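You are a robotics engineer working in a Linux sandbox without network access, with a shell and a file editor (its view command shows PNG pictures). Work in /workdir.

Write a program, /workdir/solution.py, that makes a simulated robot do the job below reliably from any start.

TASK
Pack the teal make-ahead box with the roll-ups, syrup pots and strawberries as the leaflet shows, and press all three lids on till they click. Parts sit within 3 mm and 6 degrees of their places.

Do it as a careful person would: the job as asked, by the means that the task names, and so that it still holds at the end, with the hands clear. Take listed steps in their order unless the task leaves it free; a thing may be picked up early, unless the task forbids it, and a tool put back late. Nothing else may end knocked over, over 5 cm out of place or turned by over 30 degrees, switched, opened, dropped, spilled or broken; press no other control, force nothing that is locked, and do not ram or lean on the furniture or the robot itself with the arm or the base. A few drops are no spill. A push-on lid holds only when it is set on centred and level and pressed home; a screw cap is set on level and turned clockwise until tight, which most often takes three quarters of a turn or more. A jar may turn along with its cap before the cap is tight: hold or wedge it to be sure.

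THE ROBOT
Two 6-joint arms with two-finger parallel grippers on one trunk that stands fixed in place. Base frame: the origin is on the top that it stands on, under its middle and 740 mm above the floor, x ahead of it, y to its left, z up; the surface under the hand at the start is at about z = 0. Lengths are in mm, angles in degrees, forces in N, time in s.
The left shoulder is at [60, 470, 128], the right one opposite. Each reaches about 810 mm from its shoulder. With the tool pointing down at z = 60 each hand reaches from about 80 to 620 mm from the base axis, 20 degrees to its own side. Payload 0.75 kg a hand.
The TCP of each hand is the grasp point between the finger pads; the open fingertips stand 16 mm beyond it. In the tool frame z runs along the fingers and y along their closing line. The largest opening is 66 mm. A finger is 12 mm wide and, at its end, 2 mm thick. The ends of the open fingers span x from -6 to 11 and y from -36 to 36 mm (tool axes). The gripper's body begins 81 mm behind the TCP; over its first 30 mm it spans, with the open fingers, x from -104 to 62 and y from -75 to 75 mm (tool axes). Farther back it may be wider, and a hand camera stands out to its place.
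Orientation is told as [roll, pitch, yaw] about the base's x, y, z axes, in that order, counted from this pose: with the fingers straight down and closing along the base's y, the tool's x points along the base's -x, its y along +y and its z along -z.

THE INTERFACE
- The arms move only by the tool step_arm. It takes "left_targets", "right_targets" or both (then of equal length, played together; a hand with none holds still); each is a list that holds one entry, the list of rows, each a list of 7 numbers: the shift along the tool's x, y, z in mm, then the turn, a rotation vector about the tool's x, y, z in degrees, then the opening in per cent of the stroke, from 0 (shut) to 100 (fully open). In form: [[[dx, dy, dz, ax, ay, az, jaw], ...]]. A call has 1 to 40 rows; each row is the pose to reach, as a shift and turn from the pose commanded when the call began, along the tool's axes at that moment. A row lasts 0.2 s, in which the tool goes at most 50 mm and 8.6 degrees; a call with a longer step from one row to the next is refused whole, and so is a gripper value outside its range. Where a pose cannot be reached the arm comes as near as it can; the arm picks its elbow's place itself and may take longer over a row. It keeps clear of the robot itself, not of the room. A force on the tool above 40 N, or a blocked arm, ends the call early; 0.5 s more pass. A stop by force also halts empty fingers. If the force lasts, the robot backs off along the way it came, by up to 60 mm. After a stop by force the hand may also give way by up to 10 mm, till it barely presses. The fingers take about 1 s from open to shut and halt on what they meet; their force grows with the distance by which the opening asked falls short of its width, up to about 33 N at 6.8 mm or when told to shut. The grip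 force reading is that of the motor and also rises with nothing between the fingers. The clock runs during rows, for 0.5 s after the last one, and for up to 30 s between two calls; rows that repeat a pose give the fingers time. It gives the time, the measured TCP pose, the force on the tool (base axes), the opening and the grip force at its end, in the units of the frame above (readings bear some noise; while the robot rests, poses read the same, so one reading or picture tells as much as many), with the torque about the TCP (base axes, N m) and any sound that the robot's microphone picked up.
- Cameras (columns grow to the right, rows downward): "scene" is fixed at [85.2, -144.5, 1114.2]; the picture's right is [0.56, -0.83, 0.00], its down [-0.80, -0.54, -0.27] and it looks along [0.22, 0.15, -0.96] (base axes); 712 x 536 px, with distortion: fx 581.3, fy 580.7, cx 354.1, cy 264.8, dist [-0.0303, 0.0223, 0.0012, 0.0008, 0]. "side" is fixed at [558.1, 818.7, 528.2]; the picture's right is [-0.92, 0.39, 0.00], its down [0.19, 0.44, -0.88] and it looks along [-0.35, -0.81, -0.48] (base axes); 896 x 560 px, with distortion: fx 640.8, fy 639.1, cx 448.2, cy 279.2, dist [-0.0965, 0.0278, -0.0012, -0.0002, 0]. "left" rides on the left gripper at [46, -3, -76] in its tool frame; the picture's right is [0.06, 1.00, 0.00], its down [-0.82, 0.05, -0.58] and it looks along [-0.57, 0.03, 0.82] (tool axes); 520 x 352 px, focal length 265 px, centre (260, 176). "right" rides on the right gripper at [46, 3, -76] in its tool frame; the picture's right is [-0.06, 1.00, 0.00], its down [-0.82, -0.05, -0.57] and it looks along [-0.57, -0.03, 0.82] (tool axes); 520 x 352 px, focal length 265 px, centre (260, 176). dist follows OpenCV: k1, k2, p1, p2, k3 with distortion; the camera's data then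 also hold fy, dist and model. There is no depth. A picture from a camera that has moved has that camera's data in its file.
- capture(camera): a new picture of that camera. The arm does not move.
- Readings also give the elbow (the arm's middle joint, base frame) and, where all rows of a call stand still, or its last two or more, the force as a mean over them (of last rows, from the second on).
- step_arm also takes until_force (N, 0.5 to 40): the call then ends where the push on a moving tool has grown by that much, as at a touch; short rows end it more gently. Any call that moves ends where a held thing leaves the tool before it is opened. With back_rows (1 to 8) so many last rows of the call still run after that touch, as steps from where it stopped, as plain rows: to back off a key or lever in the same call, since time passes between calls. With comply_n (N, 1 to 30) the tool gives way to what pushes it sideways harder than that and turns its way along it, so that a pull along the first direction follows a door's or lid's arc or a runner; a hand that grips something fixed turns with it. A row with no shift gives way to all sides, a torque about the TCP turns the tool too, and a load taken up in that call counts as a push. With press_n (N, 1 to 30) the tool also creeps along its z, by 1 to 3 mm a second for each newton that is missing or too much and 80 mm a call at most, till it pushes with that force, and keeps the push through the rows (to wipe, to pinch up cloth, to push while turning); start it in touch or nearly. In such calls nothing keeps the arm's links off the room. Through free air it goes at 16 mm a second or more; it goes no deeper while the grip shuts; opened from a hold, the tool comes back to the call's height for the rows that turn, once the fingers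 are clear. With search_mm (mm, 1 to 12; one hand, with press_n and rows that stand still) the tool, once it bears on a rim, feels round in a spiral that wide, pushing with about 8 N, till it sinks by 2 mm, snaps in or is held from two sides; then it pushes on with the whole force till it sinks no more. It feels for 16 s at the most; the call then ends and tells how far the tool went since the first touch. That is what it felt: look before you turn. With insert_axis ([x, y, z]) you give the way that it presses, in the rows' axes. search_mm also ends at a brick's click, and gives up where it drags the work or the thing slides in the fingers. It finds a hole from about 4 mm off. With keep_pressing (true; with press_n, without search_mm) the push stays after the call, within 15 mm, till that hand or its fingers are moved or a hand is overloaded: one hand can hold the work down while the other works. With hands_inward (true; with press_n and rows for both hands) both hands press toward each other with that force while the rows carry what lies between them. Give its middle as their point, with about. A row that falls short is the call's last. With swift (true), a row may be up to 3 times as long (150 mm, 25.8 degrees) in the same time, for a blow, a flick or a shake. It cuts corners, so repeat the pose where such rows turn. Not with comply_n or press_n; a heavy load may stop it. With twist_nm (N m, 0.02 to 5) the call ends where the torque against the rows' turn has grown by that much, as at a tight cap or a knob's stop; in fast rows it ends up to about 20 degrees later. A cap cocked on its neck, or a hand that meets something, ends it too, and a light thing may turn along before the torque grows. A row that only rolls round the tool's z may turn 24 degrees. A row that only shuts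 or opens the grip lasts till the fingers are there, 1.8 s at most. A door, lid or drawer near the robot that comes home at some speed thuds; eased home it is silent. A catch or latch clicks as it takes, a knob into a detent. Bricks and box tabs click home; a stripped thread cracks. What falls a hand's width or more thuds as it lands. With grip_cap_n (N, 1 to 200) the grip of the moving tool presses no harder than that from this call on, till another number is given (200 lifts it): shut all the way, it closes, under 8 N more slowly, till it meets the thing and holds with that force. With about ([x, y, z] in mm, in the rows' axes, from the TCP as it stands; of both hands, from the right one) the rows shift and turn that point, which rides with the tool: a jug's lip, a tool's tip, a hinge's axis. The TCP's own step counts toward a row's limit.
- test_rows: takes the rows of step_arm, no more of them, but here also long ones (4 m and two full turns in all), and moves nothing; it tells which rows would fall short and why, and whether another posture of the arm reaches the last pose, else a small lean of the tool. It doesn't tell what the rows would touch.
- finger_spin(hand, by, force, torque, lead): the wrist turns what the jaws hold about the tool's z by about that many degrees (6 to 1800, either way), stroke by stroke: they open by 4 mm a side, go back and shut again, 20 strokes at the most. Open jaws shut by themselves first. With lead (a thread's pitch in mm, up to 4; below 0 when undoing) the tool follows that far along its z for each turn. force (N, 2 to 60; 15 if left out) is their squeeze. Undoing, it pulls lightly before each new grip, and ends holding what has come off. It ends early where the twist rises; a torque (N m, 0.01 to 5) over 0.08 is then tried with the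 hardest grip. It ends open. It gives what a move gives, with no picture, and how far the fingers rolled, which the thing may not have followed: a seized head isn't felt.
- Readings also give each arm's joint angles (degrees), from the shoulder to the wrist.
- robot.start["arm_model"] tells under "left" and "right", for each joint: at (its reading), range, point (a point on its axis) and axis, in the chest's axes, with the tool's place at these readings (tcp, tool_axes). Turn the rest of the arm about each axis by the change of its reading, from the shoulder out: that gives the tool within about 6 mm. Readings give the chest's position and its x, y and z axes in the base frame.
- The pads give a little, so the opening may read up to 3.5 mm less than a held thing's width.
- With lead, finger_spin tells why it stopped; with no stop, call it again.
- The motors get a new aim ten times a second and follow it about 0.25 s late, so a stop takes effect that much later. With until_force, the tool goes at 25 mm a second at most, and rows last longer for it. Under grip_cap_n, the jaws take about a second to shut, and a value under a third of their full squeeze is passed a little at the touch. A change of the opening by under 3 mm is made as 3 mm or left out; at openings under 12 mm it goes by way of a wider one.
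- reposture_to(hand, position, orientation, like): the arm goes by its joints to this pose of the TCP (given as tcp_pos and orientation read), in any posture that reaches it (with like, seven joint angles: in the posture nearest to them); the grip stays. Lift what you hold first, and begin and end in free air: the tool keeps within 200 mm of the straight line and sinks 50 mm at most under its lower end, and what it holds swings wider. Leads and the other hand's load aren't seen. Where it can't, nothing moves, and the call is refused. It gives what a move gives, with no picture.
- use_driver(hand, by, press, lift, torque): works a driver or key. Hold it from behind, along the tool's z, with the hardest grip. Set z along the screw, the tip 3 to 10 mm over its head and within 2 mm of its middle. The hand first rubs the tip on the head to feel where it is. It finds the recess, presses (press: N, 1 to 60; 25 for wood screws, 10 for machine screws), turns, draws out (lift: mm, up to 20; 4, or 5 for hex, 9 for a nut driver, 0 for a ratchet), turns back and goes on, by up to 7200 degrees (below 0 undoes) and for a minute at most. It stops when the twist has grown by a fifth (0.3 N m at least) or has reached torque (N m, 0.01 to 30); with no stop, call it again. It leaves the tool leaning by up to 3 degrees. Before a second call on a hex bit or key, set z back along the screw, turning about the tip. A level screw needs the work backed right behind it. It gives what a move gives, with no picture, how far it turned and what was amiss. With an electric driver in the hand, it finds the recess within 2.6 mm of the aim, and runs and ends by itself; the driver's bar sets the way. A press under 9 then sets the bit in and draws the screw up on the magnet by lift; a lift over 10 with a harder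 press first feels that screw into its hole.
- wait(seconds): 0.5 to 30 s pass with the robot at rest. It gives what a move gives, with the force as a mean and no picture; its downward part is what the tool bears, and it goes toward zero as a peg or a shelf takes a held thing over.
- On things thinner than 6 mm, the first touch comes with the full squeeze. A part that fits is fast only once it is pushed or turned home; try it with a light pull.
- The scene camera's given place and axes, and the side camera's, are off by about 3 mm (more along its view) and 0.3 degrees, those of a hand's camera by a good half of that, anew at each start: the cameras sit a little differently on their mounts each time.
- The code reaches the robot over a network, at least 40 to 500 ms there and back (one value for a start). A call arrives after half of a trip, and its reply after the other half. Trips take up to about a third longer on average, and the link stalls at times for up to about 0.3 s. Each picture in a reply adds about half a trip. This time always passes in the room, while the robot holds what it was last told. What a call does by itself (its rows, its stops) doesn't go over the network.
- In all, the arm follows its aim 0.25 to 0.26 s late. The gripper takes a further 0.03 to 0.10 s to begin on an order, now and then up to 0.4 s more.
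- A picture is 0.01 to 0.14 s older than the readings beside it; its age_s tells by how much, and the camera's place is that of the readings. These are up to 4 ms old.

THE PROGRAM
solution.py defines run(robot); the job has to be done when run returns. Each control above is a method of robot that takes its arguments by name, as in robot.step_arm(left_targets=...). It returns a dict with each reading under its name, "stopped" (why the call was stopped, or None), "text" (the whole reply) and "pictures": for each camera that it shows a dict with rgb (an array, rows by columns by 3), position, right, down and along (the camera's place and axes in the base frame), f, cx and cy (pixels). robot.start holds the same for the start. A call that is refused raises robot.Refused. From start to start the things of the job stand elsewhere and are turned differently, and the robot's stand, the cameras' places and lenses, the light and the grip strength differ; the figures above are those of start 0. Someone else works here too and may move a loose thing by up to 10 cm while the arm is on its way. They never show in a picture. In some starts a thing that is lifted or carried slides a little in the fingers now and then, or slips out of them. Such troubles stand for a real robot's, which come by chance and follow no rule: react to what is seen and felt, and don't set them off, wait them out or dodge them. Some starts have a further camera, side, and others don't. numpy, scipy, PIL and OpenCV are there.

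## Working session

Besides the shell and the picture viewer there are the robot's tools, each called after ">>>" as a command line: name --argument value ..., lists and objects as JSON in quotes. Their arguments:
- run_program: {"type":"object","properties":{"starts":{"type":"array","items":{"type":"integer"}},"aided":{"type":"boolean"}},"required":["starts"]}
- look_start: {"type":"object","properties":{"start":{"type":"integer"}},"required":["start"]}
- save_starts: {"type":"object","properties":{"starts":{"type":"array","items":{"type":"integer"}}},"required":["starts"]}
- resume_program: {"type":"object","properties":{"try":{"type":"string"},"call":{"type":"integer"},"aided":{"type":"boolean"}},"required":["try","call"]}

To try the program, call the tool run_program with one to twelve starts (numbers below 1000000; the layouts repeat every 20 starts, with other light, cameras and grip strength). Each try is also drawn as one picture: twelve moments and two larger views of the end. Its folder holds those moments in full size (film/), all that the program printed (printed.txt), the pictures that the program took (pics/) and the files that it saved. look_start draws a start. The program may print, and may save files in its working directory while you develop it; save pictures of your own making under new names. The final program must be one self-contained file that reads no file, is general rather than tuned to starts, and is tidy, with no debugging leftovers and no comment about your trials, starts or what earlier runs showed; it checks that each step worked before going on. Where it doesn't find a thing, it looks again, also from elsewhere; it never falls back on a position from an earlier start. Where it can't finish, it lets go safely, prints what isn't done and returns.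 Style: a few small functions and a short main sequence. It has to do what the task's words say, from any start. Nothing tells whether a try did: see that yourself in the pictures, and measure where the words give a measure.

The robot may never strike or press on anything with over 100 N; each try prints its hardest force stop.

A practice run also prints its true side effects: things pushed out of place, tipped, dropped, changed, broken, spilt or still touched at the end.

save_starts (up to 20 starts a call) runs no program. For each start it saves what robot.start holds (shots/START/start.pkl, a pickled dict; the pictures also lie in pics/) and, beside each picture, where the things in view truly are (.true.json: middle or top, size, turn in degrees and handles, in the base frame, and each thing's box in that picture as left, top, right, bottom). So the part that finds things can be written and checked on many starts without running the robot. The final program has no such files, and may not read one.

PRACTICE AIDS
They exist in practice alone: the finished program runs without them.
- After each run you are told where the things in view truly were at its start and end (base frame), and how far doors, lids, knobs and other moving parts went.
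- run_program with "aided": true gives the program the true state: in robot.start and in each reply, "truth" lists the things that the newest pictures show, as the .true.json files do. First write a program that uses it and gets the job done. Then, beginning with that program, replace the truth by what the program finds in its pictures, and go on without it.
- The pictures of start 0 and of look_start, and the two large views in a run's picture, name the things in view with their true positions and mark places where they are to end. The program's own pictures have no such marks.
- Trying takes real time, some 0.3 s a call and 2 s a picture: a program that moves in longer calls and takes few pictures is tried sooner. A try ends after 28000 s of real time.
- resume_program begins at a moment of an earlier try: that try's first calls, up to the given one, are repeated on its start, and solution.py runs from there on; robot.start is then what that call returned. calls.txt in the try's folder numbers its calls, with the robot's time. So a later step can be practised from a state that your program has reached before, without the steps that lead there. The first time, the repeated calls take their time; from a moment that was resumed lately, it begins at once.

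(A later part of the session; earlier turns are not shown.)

>>> run_program --starts '[12,13,14,15,16,17,18,19,0,2,3,7]' --aided true

```text
start 12: the program ran to its end; ended at 2071 s after 1011 calls; force stops 0; side effects: none; picture: runs/053_start12/film.png
truly, at the start (base frame, mm): make-ahead box middle [266.0, -33.0, 28.0], turned -7.0 degrees; long divider middle [283.0, -260.0, 27.0], turned -90.0 degrees; short divider middle [243.0, -225.0, 27.0], turned -90.0 degrees; roll-up rack middle [410.0, 380.0, 24.0], turned -90.0 degrees; french toast roll-up middle [484.0, 225.0, 22.0], turned -90.0 degrees; french toast roll-up middle [428.0, 225.0, 22.0], turned -90.0 degrees; french toast roll-up middle [372.0, 225.0, 22.0], turned -90.0 degrees; french toast roll-up middle [316.0, 225.0, 22.0], turned -90.0 degrees; syrup pot middle [260.0, 410.0, 21.0], turned -90.0 degrees; garnish strawberry middle [253.0, 260.0, 21.0], turned -90.0 degrees; syrup pot middle [260.0, 335.0, 21.0], turned -90.0 degrees; garnish strawberry middle [253.0, 185.0, 21.0], turned -90.0 degrees; syrup pot lid middle [135.0, -312.0, 5.0], turned -47.0 degrees; syrup pot lid middle [255.0, -425.0, 9.0], turned -90.0 degrees; make-ahead box lid middle [415.0, -315.0, 18.0], turned -90.0 degrees; roll-up tray middle [365.0, 295.0, 9.0], turned -90.0 degrees
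truly, at the end (base frame, mm): make-ahead box middle [196.0, 5.0, 28.0], turned -90.0 degrees; long divider middle [283.0, -260.0, 27.0], turned -90.0 degrees; short divider middle [243.0, -225.0, 27.0], turned -90.0 degrees; roll-up rack middle [410.0, 380.0, 24.0], turned -90.0 degrees; french toast roll-up middle [484.0, 225.0, 22.0], turned -90.0 degrees; french toast roll-up middle [428.0, 225.0, 22.0], turned -90.0 degrees; french toast roll-up middle [372.0, 225.0, 22.0], turned -90.0 degrees; french toast roll-up middle [316.0, 225.0, 22.0], turned -90.0 degrees; syrup pot middle [260.0, 410.0, 21.0], turned -90.0 degrees; garnish strawberry middle [243.0, -30.0, 20.0], turned -1.0 degrees; syrup pot middle [260.0, 335.0, 21.0], turned -90.0 degrees; garnish strawberry middle [148.0, -30.0, 20.0], turned -2.0 degrees; syrup pot lid middle [135.0, -312.0, 5.0], turned -47.0 degrees; syrup pot lid middle [255.0, -425.0, 9.0], turned -90.0 degrees; make-ahead box lid middle [415.0, -315.0, 18.0], turned -90.0 degrees; box lid tray middle [365.0, -315.0, 8.0], turned -90.0 degrees

start 13: the program ran to its end; ended at 1695 s after 988 calls; force stops 0; side effects: none; picture: runs/053_start13/film.png
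truly, at the start (base frame, mm): make-ahead box middle [271.0, -3.0, 28.0], turned 164.0 degrees; long divider middle [283.0, -260.0, 27.0], turned -90.0 degrees; short divider middle [243.0, -225.0, 27.0], turned -90.0 degrees; roll-up rack middle [410.0, 380.0, 24.0], turned -90.0 degrees; french toast roll-up middle [484.0, 225.0, 22.0], turned -90.0 degrees; french toast roll-up middle [428.0, 225.0, 22.0], turned -90.0 degrees; french toast roll-up middle [372.0, 225.0, 22.0], turned -90.0 degrees; french toast roll-up middle [316.0, 225.0, 22.0], turned -90.0 degrees; syrup pot middle [260.0, 410.0, 21.0], turned -90.0 degrees; garnish strawberry middle [253.0, 260.0, 21.0], turned -90.0 degrees; syrup pot middle [260.0, 335.0, 21.0], turned -90.0 degrees; garnish strawberry middle [253.0, 185.0, 21.0], turned -90.0 degrees; syrup pot lid middle [99.0, -278.0, 5.0], turned -92.0 degrees; syrup pot lid middle [267.0, -443.0, 9.0], turned -103.0 degrees; make-ahead box lid middle [415.0, -315.0, 18.0], turned -90.0 degrees; roll-up tray middle [365.0, 295.0, 9.0], turned -90.0 degrees
truly, at the end (base frame, mm): make-ahead box middle [195.0, 15.0, 28.0], turned -89.0 degrees; long divider middle [283.0, -260.0, 27.0], turned -90.0 degrees; short divider middle [243.0, -225.0, 27.0], turned -90.0 degrees; roll-up rack middle [410.0, 380.0, 24.0], turned -90.0 degrees; french toast roll-up middle [484.0, 225.0, 22.0], turned -90.0 degrees; french toast roll-up middle [428.0, 225.0, 22.0], turned -90.0 degrees; french toast roll-up middle [372.0, 225.0, 22.0], turned -90.0 degrees; french toast roll-up middle [316.0, 225.0, 22.0], turned -90.0 degrees; syrup pot middle [260.0, 410.0, 21.0], turned -90.0 degrees; garnish strawberry middle [240.0, -14.0, 20.0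], turned 7.0 degrees; syrup pot middle [260.0, 335.0, 21.0], turned -90.0 degrees; garnish strawberry middle [148.0, -21.0, 20.0], turned 1.0 degrees; syrup pot lid middle [99.0, -278.0, 5.0], turned -92.0 degrees; syrup pot lid middle [267.0, -443.0, 9.0], turned -103.0 degrees; make-ahead box lid middle [415.0, -315.0, 18.0], turned -90.0 degrees; box lid tray middle [365.0, -315.0, 8.0], turned -90.0 degrees

start 14: the program ran to its end; ended at 1933 s after 1037 calls; force stops 0; side effects: none; picture: runs/053_start14/film.png
truly, at the start (base frame, mm): make-ahead box middle [345.0, 90.0, 28.0], turned -90.0 degrees; long divider middle [283.0, -160.0, 27.0], turned -90.0 degrees; short divider middle [243.0, -125.0, 27.0], turned -90.0 degrees; roll-up rack middle [410.0, 480.0, 24.0], turned -90.0 degrees; french toast roll-up middle [484.0, 325.0, 22.0], turned -90.0 degrees; french toast roll-up middle [428.0, 325.0, 22.0], turned -90.0 degrees; french toast roll-up middle [372.0, 325.0, 22.0], turned -90.0 degrees; french toast roll-up middle [316.0, 325.0, 22.0], turned -90.0 degrees; syrup pot middle [260.0, 510.0, 21.0], turned -90.0 degrees; garnish strawberry middle [253.0, 360.0, 21.0], turned -90.0 degrees; syrup pot middle [260.0, 435.0, 21.0], turned -90.0 degrees; garnish strawberry middle [253.0, 285.0, 21.0], turned -90.0 degrees; syrup pot lid middle [74.0, -246.0, 5.0], turned 179.0 degrees; syrup pot lid middle [255.0, -325.0, 9.0], turned -90.0 degrees; make-ahead box lid middle [415.0, -215.0, 18.0], turned -90.0 degrees; roll-up tray middle [365.0, 395.0, 9.0], turned -90.0 degrees
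truly, at the end (base frame, mm): make-ahead box middle [194.0, 83.0, 28.0], turned -89.0 degrees; long divider middle [283.0, -160.0, 27.0], turned -90.0 degrees; short divider middle [243.0, -125.0, 27.0], turned -90.0 degrees; roll-up rack middle [410.0, 480.0, 24.0], turned -90.0 degrees; french toast roll-up middle [484.0, 325.0, 22.0], turned -90.0 degrees; french toast roll-up middle [428.0, 325.0, 22.0], turned -90.0 degrees; french toast roll-up middle [372.0, 325.0, 22.0], turned -90.0 degrees; french toast roll-up middle [316.0, 325.0, 22.0], turned -90.0 degrees; syrup pot middle [260.0, 510.0, 21.0], turned -90.0 degrees; garnish strawberry middle [272.0, 343.0, 16.0], turned 165.0 degrees; syrup pot middle [260.0, 435.0, 21.0], turned -90.0 degrees; garnish strawberry middle [147.0, 45.0, 20.0], turned 0.0 degrees; syrup pot lid middle [74.0, -246.0, 5.0], turned 179.0 degrees; syrup pot lid middle [255.0, -325.0, 9.0], turned -90.0 degrees; make-ahead box lid middle [415.0, -215.0, 18.0], turned -90.0 degrees; roll-up tray middle [365.0, 395.0, 9.0], turned -90.0 degrees
gave up on a berry

start 15: the program ran to its end; ended at 2196 s after 990 calls; force stops 0; side effects: none; picture: runs/053_start15/film.png
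truly, at the start (base frame, mm): make-ahead box middle [336.0, -10.0, 28.0], turned -84.0 degrees; long divider middle [283.0, -260.0, 27.0], turned -90.0 degrees; short divider middle [243.0, -225.0, 27.0], turned -90.0 degrees; roll-up rack middle [410.0, 380.0, 24.0], turned -90.0 degrees; french toast roll-up middle [484.0, 225.0, 22.0], turned -90.0 degrees; french toast roll-up middle [428.0, 225.0, 22.0], turned -90.0 degrees; french toast roll-up middle [372.0, 225.0, 22.0], turned -90.0 degrees; french toast roll-up middle [316.0, 225.0, 22.0], turned -90.0 degrees; syrup pot middle [254.0, 420.0, 21.0], turned -49.0 degrees; garnish strawberry middle [253.0, 260.0, 21.0], turned -90.0 degrees; syrup pot middle [260.0, 335.0, 21.0], turned -90.0 degrees; garnish strawberry middle [253.0, 185.0, 21.0], turned -90.0 degrees; syrup pot lid middle [132.0, -354.0, 5.0], turned 161.0 degrees; syrup pot lid middle [255.0, -425.0, 9.0], turned -90.0 degrees; make-ahead box lid middle [415.0, -315.0, 18.0], turned -90.0 degrees; roll-up tray middle [365.0, 295.0, 9.0], turned -90.0 degrees
truly, at the end (base frame, mm): make-ahead box middle [185.0, 6.0, 28.0], turned -90.0 degrees; long divider middle [283.0, -260.0, 27.0], turned -90.0 degrees; short divider middle [243.0, -225.0, 27.0], turned -90.0 degrees; roll-up rack middle [410.0, 380.0, 24.0], turned -90.0 degrees; french toast roll-up middle [484.0, 225.0, 22.0], turned -90.0 degrees; french toast roll-up middle [428.0, 225.0, 22.0], turned -90.0 degrees; french toast roll-up middle [372.0, 225.0, 22.0], turned -90.0 degrees; french toast roll-up middle [316.0, 225.0, 22.0], turned -90.0 degrees; syrup pot middle [254.0, 420.0, 21.0], turned -49.0 degrees; garnish strawberry middle [233.0, -29.0, 20.0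], turned -1.0 degrees; syrup pot middle [260.0, 335.0, 21.0], turned -90.0 degrees; garnish strawberry middle [138.0, -29.0, 20.0], turned -1.0 degrees; syrup pot lid middle [132.0, -354.0, 5.0], turned 161.0 degrees; syrup pot lid middle [255.0, -425.0, 9.0], turned -90.0 degrees; make-ahead box lid middle [415.0, -315.0, 18.0], turned -90.0 degrees; box lid tray middle [365.0, -315.0, 8.0], turned -90.0 degrees

start 16: the program ran to its end; ended at 1896 s after 1042 calls; force stops 0; side effects: none; picture: runs/053_start16/film.png
truly, at the start (base frame, mm): make-ahead box middle [338.0, 88.0, 28.0], turned -96.0 degrees; long divider middle [283.0, -160.0, 27.0], turned -90.0 degrees; short divider middle [243.0, -125.0, 27.0], turned -90.0 degrees; roll-up rack middle [410.0, 480.0, 24.0], turned -90.0 degrees; french toast roll-up middle [484.0, 325.0, 22.0], turned -90.0 degrees; french toast roll-up middle [428.0, 325.0, 22.0], turned -90.0 degrees; french toast roll-up middle [372.0, 325.0, 22.0], turned -90.0 degrees; french toast roll-up middle [316.0, 325.0, 22.0], turned -90.0 degrees; syrup pot middle [281.0, 517.0, 21.0], turned -117.0 degrees; garnish strawberry middle [253.0, 360.0, 21.0], turned -90.0 degrees; syrup pot middle [260.0, 435.0, 21.0], turned -90.0 degrees; garnish strawberry middle [253.0, 285.0, 21.0], turned -90.0 degrees; syrup pot lid middle [75.0, -299.0, 5.0], turned -66.0 degrees; syrup pot lid middle [247.0, -334.0, 9.0], turned -33.0 degrees; make-ahead box lid middle [415.0, -215.0, 18.0], turned -90.0 degrees; roll-up tray middle [365.0, 395.0, 9.0], turned -90.0 degrees
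truly, at the end (base frame, mm): make-ahead box middle [196.0, 76.0, 28.0], turned -90.0 degrees; long divider middle [283.0, -160.0, 27.0], turned -90.0 degrees; short divider middle [243.0, -125.0, 27.0], turned -90.0 degrees; roll-up rack middle [410.0, 480.0, 24.0], turned -90.0 degrees; french toast roll-up middle [484.0, 325.0, 22.0], turned -90.0 degrees; french toast roll-up middle [428.0, 325.0, 22.0], turned -90.0 degrees; french toast roll-up middle [372.0, 325.0, 22.0], turned -90.0 degrees; french toast roll-up middle [316.0, 325.0, 22.0], turned -90.0 degrees; syrup pot middle [281.0, 517.0, 21.0], turned -117.0 degrees; garnish strawberry middle [151.0, 35.0, 20.0], turned 3.0 degrees; syrup pot middle [260.0, 435.0, 21.0], turned -90.0 degrees; garnish strawberry middle [256.0, 288.0, 20.0], turned -134.0 degrees; syrup pot lid middle [75.0, -299.0, 5.0], turned -66.0 degrees; syrup pot lid middle [247.0, -334.0, 9.0], turned -33.0 degrees; make-ahead box lid middle [415.0, -215.0, 18.0], turned -90.0 degrees; roll-up tray middle [365.0, 395.0, 9.0], turned -90.0 degrees
gave up on a berry

start 17: the program ran to its end; ended at 1878 s after 1013 calls; force stops 0; side effects: none; picture: runs/053_start17/film.png
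truly, at the start (base frame, mm): make-ahead box middle [348.0, -4.0, 28.0], turned -1.0 degrees; long divider middle [205.0, -293.0, 23.0], turned 92.0 degrees; short divider middle [243.0, -225.0, 27.0], turned -90.0 degrees; roll-up rack middle [410.0, 380.0, 24.0], turned -90.0 degrees; french toast roll-up middle [484.0, 225.0, 22.0], turned -90.0 degrees; french toast roll-up middle [428.0, 225.0, 22.0], turned -90.0 degrees; french toast roll-up middle [372.0, 225.0, 22.0], turned -90.0 degrees; french toast roll-up middle [316.0, 225.0, 22.0], turned -90.0 degrees; syrup pot middle [260.0, 410.0, 21.0], turned -90.0 degrees; garnish strawberry middle [253.0, 260.0, 21.0], turned -90.0 degrees; syrup pot middle [260.0, 335.0, 21.0], turned -90.0 degrees; garnish strawberry middle [253.0, 185.0, 21.0], turned -90.0 degrees; syrup pot lid middle [100.0, -339.0, 5.0], turned -159.0 degrees; syrup pot lid middle [255.0, -425.0, 9.0], turned -90.0 degrees; make-ahead box lid middle [415.0, -315.0, 18.0], turned -90.0 degrees; roll-up tray middle [365.0, 295.0, 9.0], turned -90.0 degrees
truly, at the end (base frame, mm): make-ahead box middle [194.0, 17.0, 28.0], turned -90.0 degrees; long divider middle [205.0, -293.0, 23.0], turned 92.0 degrees; short divider middle [243.0, -225.0, 27.0], turned -90.0 degrees; roll-up rack middle [410.0, 380.0, 24.0], turned -90.0 degrees; french toast roll-up middle [484.0, 225.0, 22.0], turned -90.0 degrees; french toast roll-up middle [428.0, 225.0, 22.0], turned -90.0 degrees; french toast roll-up middle [372.0, 225.0, 22.0], turned -90.0 degrees; french toast roll-up middle [316.0, 225.0, 22.0], turned -90.0 degrees; syrup pot middle [260.0, 410.0, 21.0], turned -90.0 degrees; garnish strawberry middle [242.0, -19.0, 20.0],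 turned -1.0 degrees; syrup pot middle [260.0, 335.0, 21.0], turned -90.0 degrees; garnish strawberry middle [146.0, -15.0, 20.0], turned 1.0 degrees; syrup pot lid middle [100.0, -339.0, 5.0], turned -159.0 degrees; syrup pot lid middle [255.0, -425.0, 9.0], turned -90.0 degrees; make-ahead box lid middle [415.0, -315.0, 18.0], turned -90.0 degrees; box lid tray middle [365.0, -315.0, 8.0], turned -90.0 degrees

start 18: the program ran to its end; ended at 1838 s after 1027 calls; force stops 0; side effects: none; picture: runs/053_start18/film.png
truly, at the start (base frame, mm): make-ahead box middle [339.0, 92.0, 28.0], turned 7.0 degrees; long divider middle [162.0, -201.0, 23.0], turned -113.0 degrees; short divider middle [243.0, -125.0, 27.0], turned -90.0 degrees; roll-up rack middle [410.0, 480.0, 24.0], turned -90.0 degrees; french toast roll-up middle [484.0, 325.0, 22.0], turned -90.0 degrees; french toast roll-up middle [428.0, 325.0, 22.0], turned -90.0 degrees; french toast roll-up middle [372.0, 325.0, 22.0], turned -90.0 degrees; french toast roll-up middle [316.0, 325.0, 22.0], turned -90.0 degrees; syrup pot middle [260.0, 510.0, 21.0], turned -90.0 degrees; garnish strawberry middle [253.0, 360.0, 21.0], turned -90.0 degrees; syrup pot middle [260.0, 435.0, 21.0], turned -90.0 degrees; garnish strawberry middle [253.0, 285.0, 21.0], turned -90.0 degrees; syrup pot lid middle [245.0, -245.0, 9.0], turned -90.0 degrees; syrup pot lid middle [255.0, -325.0, 9.0], turned -90.0 degrees; make-ahead box lid middle [415.0, -215.0, 18.0], turned -90.0 degrees; roll-up tray middle [365.0, 395.0, 9.0], turned -90.0 degrees
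truly, at the end (base frame, mm): make-ahead box middle [198.0, 76.0, 28.0], turned -91.0 degrees; long divider middle [162.0, -201.0, 23.0], turned -113.0 degrees; short divider middle [243.0, -125.0, 27.0], turned -90.0 degrees; roll-up rack middle [410.0, 480.0, 24.0], turned -90.0 degrees; french toast roll-up middle [484.0, 325.0, 22.0], turned -90.0 degrees; french toast roll-up middle [428.0, 325.0, 22.0], turned -90.0 degrees; french toast roll-up middle [372.0, 325.0, 22.0], turned -90.0 degrees; french toast roll-up middle [316.0, 325.0, 22.0], turned -90.0 degrees; syrup pot middle [260.0, 510.0, 21.0], turned -90.0 degrees; garnish strawberry middle [153.0, 38.0, 20.0], turned 4.0 degrees; syrup pot middle [260.0, 435.0, 21.0], turned -90.0 degrees; garnish strawberry middle [241.0, 48.0, 20.0], turned 12.0 degrees; syrup pot lid middle [245.0, -245.0, 9.0], turned -90.0 degrees; syrup pot lid middle [255.0, -325.0, 9.0], turned -90.0 degrees; make-ahead box lid middle [415.0, -215.0, 18.0], turned -90.0 degrees; roll-up tray middle [365.0, 395.0, 9.0], turned -90.0 degrees

start 19: the program ran to its end; ended at 1608 s after 987 calls; force stops 0; side effects: none; picture: runs/053_start19/film.png
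truly, at the start (base frame, mm): make-ahead box middle [299.0, -30.0, 28.0], turned 3.0 degrees; long divider middle [283.0, -260.0, 27.0], turned -90.0 degrees; short divider middle [243.0, -225.0, 27.0], turned -90.0 degrees; roll-up rack middle [410.0, 380.0, 24.0], turned -90.0 degrees; french toast roll-up middle [484.0, 225.0, 22.0], turned -90.0 degrees; french toast roll-up middle [428.0, 225.0, 22.0], turned -90.0 degrees; french toast roll-up middle [372.0, 225.0, 22.0], turned -90.0 degrees; french toast roll-up middle [316.0, 225.0, 22.0], turned -90.0 degrees; syrup pot middle [260.0, 410.0, 21.0], turned -90.0 degrees; garnish strawberry middle [253.0, 260.0, 21.0], turned -90.0 degrees; syrup pot middle [260.0, 335.0, 21.0], turned -90.0 degrees; garnish strawberry middle [253.0, 185.0, 21.0], turned -90.0 degrees; syrup pot lid middle [94.0, -338.0, 5.0], turned -48.0 degrees; syrup pot lid middle [255.0, -425.0, 9.0], turned -90.0 degrees; make-ahead box lid middle [415.0, -315.0, 18.0], turned -90.0 degrees; roll-up tray middle [365.0, 295.0, 9.0], turned -90.0 degrees
truly, at the end (base frame, mm): make-ahead box middle [182.0, 3.0, 28.0], turned -91.0 degrees; long divider middle [283.0, -260.0, 27.0], turned -90.0 degrees; short divider middle [243.0, -225.0, 27.0], turned -90.0 degrees; roll-up rack middle [410.0, 380.0, 24.0], turned -90.0 degrees; french toast roll-up middle [484.0, 225.0, 22.0], turned -90.0 degrees; french toast roll-up middle [428.0, 225.0, 22.0], turned -90.0 degrees; french toast roll-up middle [372.0, 225.0, 22.0], turned -90.0 degrees; french toast roll-up middle [316.0, 225.0, 22.0], turned -90.0 degrees; syrup pot middle [260.0, 410.0, 21.0], turned -90.0 degrees; garnish strawberry middle [225.0, -30.0, 20.0],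 turned 2.0 degrees; syrup pot middle [260.0, 335.0, 21.0], turned -90.0 degrees; garnish strawberry middle [135.0, -31.0, 20.0], turned -2.0 degrees; syrup pot lid middle [94.0, -338.0, 5.0], turned -48.0 degrees; syrup pot lid middle [255.0, -425.0, 9.0], turned -90.0 degrees; make-ahead box lid middle [415.0, -315.0, 18.0], turned -90.0 degrees; box lid tray middle [365.0, -315.0, 8.0], turned -90.0 degrees

start 0: the program ran to its end; ended at 1977 s after 1015 calls; force stops 0; side effects: none; picture: runs/053_start0/film.png
truly, at the start (base frame, mm): make-ahead box middle [344.0, -11.0, 28.0], turned -83.0 degrees; long divider middle [283.0, -260.0, 27.0], turned -90.0 degrees; short divider middle [243.0, -225.0, 27.0], turned -90.0 degrees; roll-up rack middle [395.0, 359.0, 24.0], turned 87.0 degrees; french toast roll-up middle [484.0, 225.0, 22.0], turned -90.0 degrees; french toast roll-up middle [428.0, 225.0, 22.0], turned -90.0 degrees; french toast roll-up middle [372.0, 225.0, 22.0], turned -90.0 degrees; french toast roll-up middle [316.0, 225.0, 22.0], turned -90.0 degrees; syrup pot middle [260.0, 410.0, 21.0], turned -90.0 degrees; garnish strawberry middle [253.0, 260.0, 21.0], turned -90.0 degrees; syrup pot middle [260.0, 335.0, 21.0], turned -90.0 degrees; garnish strawberry middle [253.0, 185.0, 21.0], turned -90.0 degrees; syrup pot lid middle [132.0, -285.0, 5.0], turned 85.0 degrees; syrup pot lid middle [264.0, -447.0, 9.0], turned -79.0 degrees; make-ahead box lid middle [415.0, -315.0, 18.0], turned -90.0 degrees; make-ahead box leaflet middle [630.0, -10.0, 133.0], turned -90.0 degrees
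truly, at the end (base frame, mm): make-ahead box middle [186.0, 5.0, 28.0], turned -90.0 degrees; long divider middle [283.0, -260.0, 27.0], turned -90.0 degrees; short divider middle [243.0, -225.0, 27.0], turned -90.0 degrees; roll-up rack middle [395.0, 359.0, 24.0], turned 87.0 degrees; french toast roll-up middle [484.0, 225.0, 22.0], turned -90.0 degrees; french toast roll-up middle [428.0, 225.0, 22.0], turned -90.0 degrees; french toast roll-up middle [372.0, 225.0, 22.0], turned -90.0 degrees; french toast roll-up middle [316.0, 225.0, 22.0], turned -90.0 degrees; syrup pot middle [260.0, 410.0, 21.0], turned -90.0 degrees; garnish strawberry middle [136.0, -25.0, 20.0], turned 6.0 degrees; syrup pot middle [260.0, 335.0, 21.0], turned -90.0 degrees; garnish strawberry middle [254.0, 188.0, 16.0], turned -90.0 degrees; syrup pot lid middle [132.0, -285.0, 5.0], turned 85.0 degrees; syrup pot lid middle [264.0, -447.0, 9.0], turned -79.0 degrees; make-ahead box lid middle [415.0, -315.0, 18.0], turned -90.0 degrees; box lid tray middle [365.0, -315.0, 8.0], turned -90.0 degrees
gave up on a berry

start 2: the program ran to its end; ended at 2106 s after 997 calls; force stops 0; side effects: none; picture: runs/053_start2/film.png
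truly, at the start (base frame, mm): make-ahead box middle [314.0, 85.0, 28.0], turned -93.0 degrees; long divider middle [283.0, -160.0, 27.0], turned -90.0 degrees; short divider middle [243.0, -125.0, 27.0], turned -90.0 degrees; roll-up rack middle [400.0, 489.0, 24.0], turned -90.0 degrees; french toast roll-up middle [474.0, 334.0, 22.0], turned -90.0 degrees; french toast roll-up middle [418.0, 334.0, 22.0], turned -90.0 degrees; french toast roll-up middle [362.0, 334.0, 22.0], turned -90.0 degrees; french toast roll-up middle [306.0, 334.0, 22.0], turned -90.0 degrees; syrup pot middle [250.0, 519.0, 21.0], turned -90.0 degrees; garnish strawberry middle [244.0, 369.0, 21.0], turned -90.0 degrees; syrup pot middle [266.0, 442.0, 21.0], turned -26.0 degrees; garnish strawberry middle [244.0, 294.0, 21.0], turned -90.0 degrees; syrup pot lid middle [104.0, -283.0, 5.0], turned -76.0 degrees; syrup pot lid middle [255.0, -325.0, 9.0], turned -90.0 degrees; make-ahead box lid middle [411.0, -180.0, 18.0], turned 89.0 degrees; box lid tray middle [365.0, -215.0, 8.0], turned -90.0 degrees
truly, at the end (base frame, mm): make-ahead box middle [188.0, 101.0, 28.0], turned -88.0 degrees; long divider middle [283.0, -160.0, 27.0], turned -90.0 degrees; short divider middle [243.0, -125.0, 27.0], turned -90.0 degrees; roll-up rack middle [400.0, 489.0, 24.0], turned -90.0 degrees; french toast roll-up middle [474.0, 334.0, 22.0], turned -90.0 degrees; french toast roll-up middle [418.0, 334.0, 22.0], turned -90.0 degrees; french toast roll-up middle [362.0, 334.0, 22.0], turned -90.0 degrees; french toast roll-up middle [306.0, 334.0, 22.0], turned -90.0 degrees; syrup pot middle [250.0, 519.0, 21.0], turned -90.0 degrees; garnish strawberry middle [142.0, 64.0, 20.0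], turned 2.0 degrees; syrup pot middle [266.0, 442.0, 21.0], turned -26.0 degrees; garnish strawberry middle [237.0, 68.0, 20.0], turned 1.0 degrees; syrup pot lid middle [104.0, -283.0, 5.0], turned -76.0 degrees; syrup pot lid middle [255.0, -325.0, 9.0], turned -90.0 degrees; make-ahead box lid middle [411.0, -180.0, 18.0], turned 89.0 degrees; roll-up tray middle [356.0, 404.0, 9.0], turned -90.0 degrees

start 3: the program ran to its end; ended at 1932 s after 999 calls; force stops 0; side effects: none; picture: runs/053_start3/film.png
truly, at the start (base frame, mm): make-ahead box middle [363.0, -5.0, 28.0], turned -92.0 degrees; long divider middle [283.0, -260.0, 27.0], turned -90.0 degrees; short divider middle [243.0, -225.0, 27.0], turned -90.0 degrees; roll-up rack middle [410.0, 380.0, 24.0], turned -90.0 degrees; french toast roll-up middle [484.0, 225.0, 22.0], turned -90.0 degrees; french toast roll-up middle [428.0, 225.0, 22.0], turned -90.0 degrees; french toast roll-up middle [372.0, 225.0, 22.0], turned -90.0 degrees; french toast roll-up middle [316.0, 225.0, 22.0], turned -90.0 degrees; syrup pot middle [239.0, 432.0, 21.0], turned -100.0 degrees; garnish strawberry middle [253.0, 260.0, 21.0], turned -90.0 degrees; syrup pot middle [260.0, 335.0, 21.0], turned -90.0 degrees; garnish strawberry middle [253.0, 185.0, 21.0], turned -90.0 degrees; syrup pot lid middle [139.0, -303.0, 5.0], turned 36.0 degrees; syrup pot lid middle [255.0, -425.0, 9.0], turned -90.0 degrees; make-ahead box lid middle [415.0, -315.0, 18.0], turned -90.0 degrees; roll-up tray middle [365.0, 295.0, 9.0], turned -90.0 degrees
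truly, at the end (base frame, mm): make-ahead box middle [193.0, 12.0, 28.0], turned -89.0 degrees; long divider middle [283.0, -260.0, 27.0], turned -90.0 degrees; short divider middle [243.0, -225.0, 27.0], turned -90.0 degrees; roll-up rack middle [410.0, 380.0, 24.0], turned -90.0 degrees; french toast roll-up middle [484.0, 225.0, 22.0], turned -90.0 degrees; french toast roll-up middle [428.0, 225.0, 22.0], turned -90.0 degrees; french toast roll-up middle [372.0, 225.0, 22.0], turned -90.0 degrees; french toast roll-up middle [316.0, 225.0, 22.0], turned -90.0 degrees; syrup pot middle [239.0, 432.0, 21.0], turned -100.0 degrees; garnish strawberry middle [240.0, -24.0, 20.0], turned 0.0 degrees; syrup pot middle [260.0, 335.0, 21.0], turned -90.0 degrees; garnish strawberry middle [147.0, -24.0, 20.0], turned 0.0 degrees; syrup pot lid middle [139.0, -303.0, 5.0], turned 36.0 degrees; syrup pot lid middle [255.0, -425.0, 9.0], turned -90.0 degrees; make-ahead box lid middle [415.0, -315.0, 18.0], turned -90.0 degrees; box lid tray middle [365.0, -315.0, 8.0], turned -90.0 degrees

start 7: the program ran to its end; ended at 1783 s after 987 calls; force stops 0; side effects: none; picture: runs/053_start7/film.png
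truly, at the start (base frame, mm): make-ahead box middle [305.0, 90.0, 28.0], turned -14.0 degrees; long divider middle [283.0, -160.0, 27.0], turned -90.0 degrees; short divider middle [243.0, -125.0, 27.0], turned -90.0 degrees; roll-up rack middle [400.0, 482.0, 24.0], turned -89.0 degrees; french toast roll-up middle [476.0, 328.0, 22.0], turned -89.0 degrees; french toast roll-up middle [420.0, 327.0, 22.0], turned -89.0 degrees; french toast roll-up middle [365.0, 326.0, 22.0], turned -89.0 degrees; french toast roll-up middle [309.0, 325.0, 22.0], turned -89.0 degrees; syrup pot middle [258.0, 528.0, 21.0], turned 100.0 degrees; garnish strawberry middle [245.0, 359.0, 21.0], turned -89.0 degrees; syrup pot middle [265.0, 439.0, 21.0], turned 130.0 degrees; garnish strawberry middle [246.0, 284.0, 21.0], turned -89.0 degrees; syrup pot lid middle [113.0, -170.0, 5.0], turned -68.0 degrees; syrup pot lid middle [276.0, -324.0, 9.0], turned 73.0 degrees; make-ahead box lid middle [415.0, -215.0, 18.0], turned -90.0 degrees; roll-up tray middle [357.0, 396.0, 9.0], turned -89.0 degrees
truly, at the end (base frame, mm): make-ahead box middle [200.0, 100.0, 28.0], turned -93.0 degrees; long divider middle [283.0, -160.0, 27.0], turned -90.0 degrees; short divider middle [243.0, -125.0, 27.0], turned -90.0 degrees; roll-up rack middle [400.0, 482.0, 24.0], turned -89.0 degrees; french toast roll-up middle [477.0, 328.0, 22.0], turned -89.0 degrees; french toast roll-up middle [421.0, 327.0, 22.0], turned -89.0 degrees; french toast roll-up middle [365.0, 326.0, 22.0], turned -89.0 degrees; french toast roll-up middle [309.0, 325.0, 22.0], turned -89.0 degrees; syrup pot middle [259.0, 528.0, 21.0], turned 100.0 degrees; garnish strawberry middle [245.0, 62.0, 20.0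], turned -1.0 degrees; syrup pot middle [265.0, 439.0, 21.0], turned 130.0 degrees; garnish strawberry middle [152.0, 65.0, 20.0], turned -3.0 degrees; syrup pot lid middle [113.0, -170.0, 5.0], turned -68.0 degrees; syrup pot lid middle [276.0, -324.0, 9.0], turned 73.0 degrees; make-ahead box lid middle [415.0, -215.0, 18.0], turned -90.0 degrees; roll-up tray middle [357.0, 396.0, 9.0], turned -89.0 degrees
```

```bash
cd /workdir; python3 dev/relsum.py 053; ls; wc -l dev/src/*.py
```

```text
all                        n=284 rolled 53  off 12  dx 0.1±1.2 dy 0.2±0.8 z 31.1
['drop']4.6                n= 77 rolled  8  off  4  dx 0.4±1.0 dy -0.0±0.7 z 27.9
['drop']5.8                n= 73 rolled  4  off  4  dx 0.3±1.4 dy -0.1±0.8 z 29.1
['drop']hop2.5             n= 48 rolled 12  off  2  dx -0.3±1.0 dy 0.4±0.9 z 33.3
['drop']hop3.5             n= 45 rolled 18  off  1  dx -0.3±1.0 dy 0.6±0.7 z 33.8
['drop']hop4.8             n= 41 rolled 11  off  1  dx -0.5±0.8 dy 0.5±0.8 z 35.3
['step']44                 n=284 rolled 53  off 12  dx 0.1±1.2 dy 0.2±0.8 z 31.1
['lean']0                  n=284 rolled 53  off 12  dx 0.1±1.2 dy 0.2±0.8 z 31.1
['y']-47                   n=168 rolled 30  off  5  dx 0.1±1.0 dy 0.2±0.8 z 31.1
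['y']47                    n=116 rolled 23  off  7  dx 0.0±1.4 dy 0.1±0.8 z 31.2
['arm']left                n=204 rolled 25  off  8  dx 0.3±1.1 dy 0.0±0.8 z 30.0
['arm']right               n= 80 rolled 28  off  4  dx -0.6±1.1 dy 0.6±0.8 z 34.0
['step', 'drop']44 4.6     n= 77 rolled  8  off  4  dx 0.4±1.0 dy -0.0±0.7 z 27.9
['step', 'drop']44 5.8     n= 73 rolled  4  off  4  dx 0.3±1.4 dy -0.1±0.8 z 29.1
['step', 'drop']44 hop2.5  n= 48 rolled 12  off  2  dx -0.3±1.0 dy 0.4±0.9 z 33.3
['step', 'drop']44 hop3.5  n= 45 rolled 18  off  1  dx -0.3±1.0 dy 0.6±0.7 z 33.8
['step', 'drop']44 hop4.8  n= 41 rolled 11  off  1  dx -0.5±0.8 dy 0.5±0.8 z 35.3
['step', 'lean']44 0       n=284 rolled 53  off 12  dx 0.1±1.2 dy 0.2±0.8 z 31.1
053_start0 hop4.8 44 0 right -47 -0.1 -2.0 4.0 18.0 36.5 36.0 43.9 12.299999999999997 118
053_start0 hop4.8 44 0 right -47 -8.1 -3.0 7.0 29.0 35.9 39.1 44.2 13.200000000000003 217
053_start0 4.6 44 0 left -47 -6.1 -4.0 8.0 29.0 30.0 40.5 44.5 13.8 418
053_start0 hop4.8 44 0 right -47 -8.1 -4.0 8.0 29.0 35.8 38.8 43.9 13.5 597
053_start0 hop3.5 44 0 right -47 -4.1 -4.0 2.0 18.0 34.4 39.1 44.2 13.100000000000001 694
053_start0 hop4.8 44 0 right -47 -6.1 -3.0 6.0 29.0 37.9 34.0 43.9 14.799999999999997 1006
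053_start12 hop4.8 44 0 right 47 -8.1 -4.0 7.0 29.0 35.7 38.3 44.3 14.299999999999997 848
053_start13 hop3.5 44 0 right 47 -3.1 -1.0 3.0 18.0 34.1 39.1 44.1 12.0 161
053_start13 hop2.5 44 0 right -47 -5.1 -1.0 3.0 18.0 34.1 40.3 44.3 13.299999999999997 230
053_start13 hop2.5 44 0 right -47 -2.1 -3.0 6.0 18.0 36.2 36.9 43.9 13.699999999999996 565
053_start13 hop2.5 44 0 right 47 -5.1 -2.0 2.0 18.0 33.3 39.4 44.5 14.300000000000004 802
053_start13 hop3.5 44 0 right 47 -6.3 -2.5 6.0 29.0 34.9 37.6 44.6 12.299999999999997 979
053_start14 hop3.5 44 0 left 47 -3.1 -2.0 3.0 18.0 32.7 39.4 44.4 11.299999999999997 172
053_start14 hop3.5 44 0 left -47 -5.1 -1.0 5.0 29.0 40.1 32.6 44.6 9.0 257
053_start14 hop2.5 44 0 left -47 -4.1 -3.0 5.0 29.0 38.7 34.1 43.9 11.300000000000004 470
053_start14 hop4.8 44 0 left -47 -3.1 -4.0 5.0 29.0 38.0 34.8 44.9 9.399999999999999 640
053_start15 4.6 44 0 left 47 4.9 -2.0 -1.0 16.0 30.6 40.6 44.6 11.700000000000003 153
053_start15 hop3.5 44 0 right -47 -5.1 -3.0 5.0 18.0 35.6 38.0 43.9 13.300000000000004 224
053_start15 hop2.5 44 0 right 47 -9.1 -2.0 7.0 29.0 32.7 39.9 43.9 14.0 481
053_start15 hop3.5 44 0 right 47 -4.1 -3.0 2.0 18.0 32.6 38.9 43.9 13.5 632
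053_start15 hop2.5 44 0 right 47 -4.1 -2.0 2.0 18.0 33.1 38.9 44.2 12.600000000000001 799
053_start16 4.6 44 0 left -47 -6.6 -3.6 9.0 29.0 28.2 40.3 44.5 12.899999999999999 100
053_start16 hop4.8 44 0 left -47 -3.1 -2.0 7.0 18.0 33.2 39.2 44.2 11.700000000000003 200
053_start16 hop2.5 44 0 left -47 -4.1 -3.0 6.0 29.0 38.1 33.9 44.0 12.199999999999996 328
053_start16 hop2.5 44 0 left -47 -6.1 -3.0 5.0 29.0 33.2 39.2 44.2 12.5 450
053_start16 hop3.5 44 0 left -47 -3.1 -3.0 1.0 18.0 33.8 39.2 44.2 13.199999999999996 661
053_start16 4.6 44 0 left -47 -4.6 -2.1 1.0 18.0 28.0 40.3 44.5 13.099999999999998 741
053_start16 5.8 44 0 left -47 -3.6 -2.2 7.0 18.0 31.5 40.6 44.5 14.500000000000004 939
053_start17 4.6 44 0 left -47 -3.6 -2.3 9.0 29.0 27.7 40.6 42.4 15.100000000000001 353
053_start17 hop4.8 44 0 right 47 -3.3 -2.6 2.0 18.0 34.0 39.8 43.8 13.900000000000006 425
053_start17 hop2.5 44 0 right -47 -4.0 -3.6 1.0 18.0 34.4 38.8 44.8 12.5 509
053_start17 hop4.8 44 0 right 47 -7.3 -2.5 8.0 29.0 34.9 39.0 44.0 12.200000000000003 607
053_start17 hop3.5 44 0 right 47 -4.3 -2.5 3.0 18.0 33.6 39.8 43.8 12.800000000000004 788
053_start17 hop3.5 44 0 right -47 -4.1 -1.0 1.0 18.0 33.0 39.0 44.0 12.899999999999999 1004
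053_start18 hop2.5 44 0 left -47 -8.2 -4.5 5.0 29.0 33.4 39.3 44.4 12.5 437
053_start18 5.8 44 0 left 47 -6.8 -4.5 8.0 29.0 30.5 39.8 44.7 13.600000000000001 485
053_start18 5.8 44 0 left 47 -8.9 -3.5 13.0 29.0 31.8 40.0 44.0 12.7 956
053_start19 hop3.5 44 0 right -47 -9.2 -3.5 5.0 29.0 31.8 40.2 44.3 13.599999999999994 112
053_start19 hop3.5 44 0 right 47 -4.9 -1.4 5.0 18.0 34.7 39.2 44.0 13.600000000000001 165
053_start19 4.6 44 0 left -47 -4.3 -0.5 6.0 18.0 28.5 40.5 44.0 13.5 418
053_start19 hop3.5 44 0 right 47 -3.9 -2.4 1.0 18.0 35.9 34.6 44.6 12.899999999999999 484
053_start19 5.8 44 0 left -47 -5.3 0.5 7.0 18.0 29.1 40.5 44.3 12.8 580
053_start19 hop4.8 44 0 right 47 -4.9 -2.4 4.0 18.0 35.5 38.9 44.0 14.200000000000003 680
053_start19 hop3.5 44 0 right 47 -4.9 -3.4 3.0 18.0 33.7 39.4 44.6 13.5 910
053_start2 hop3.5 44 0 left -47 -4.1 -3.0 2.0 18.0 32.3 39.6 44.8 11.300000000000004 227
053_start2 hop3.5 44 0 left -47 -3.9 -1.6 3.0 18.0 31.6 40.0 44.0 10.699999999999996 392
053_start3 hop2.5 44 0 right 47 -9.1 -3.0 4.0 29.0 33.5 38.9 43.9 14.0 169
053_start3 hop3.5 44 0 right -47 -6.0 -2.5 2.0 18.0 33.5 40.2 44.2 12.900000000000006 236
053_start3 hop4.8 44 0 right 47 -3.3 -1.6 4.0 18.0 34.9 39.0 44.0 12.799999999999997 487
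053_start3 4.6 44 0 left -47 -3.4 -1.8 1.0 18.0 26.0 40.6 43.7 13.099999999999998 703
053_start7 hop3.5 44 0 left 47 -3.1 -4.0 4.0 18.0 34.4 39.6 44.6 12.200000000000003 125
053_start7 hop2.5 44 0 left 47 -3.7 -1.8 5.0 18.0 31.8 39.3 44.6 11.800000000000004 537
053_start7 4.6 44 0 left 47 3.8 -1.1 2.0 9.0 27.0 37.6 43.2 13.5 801
dev
pics
runs
shots
solution.py
start0
w
  172 dev/src/a_geometry.py
  215 dev/src/b_vision.py
  216 dev/src/c_parts.py
   70 dev/src/d_belief.py
  244 dev/src/e_arm.py
  282 dev/src/f_room.py
  579 dev/src/g_job.py
 1778 total
```

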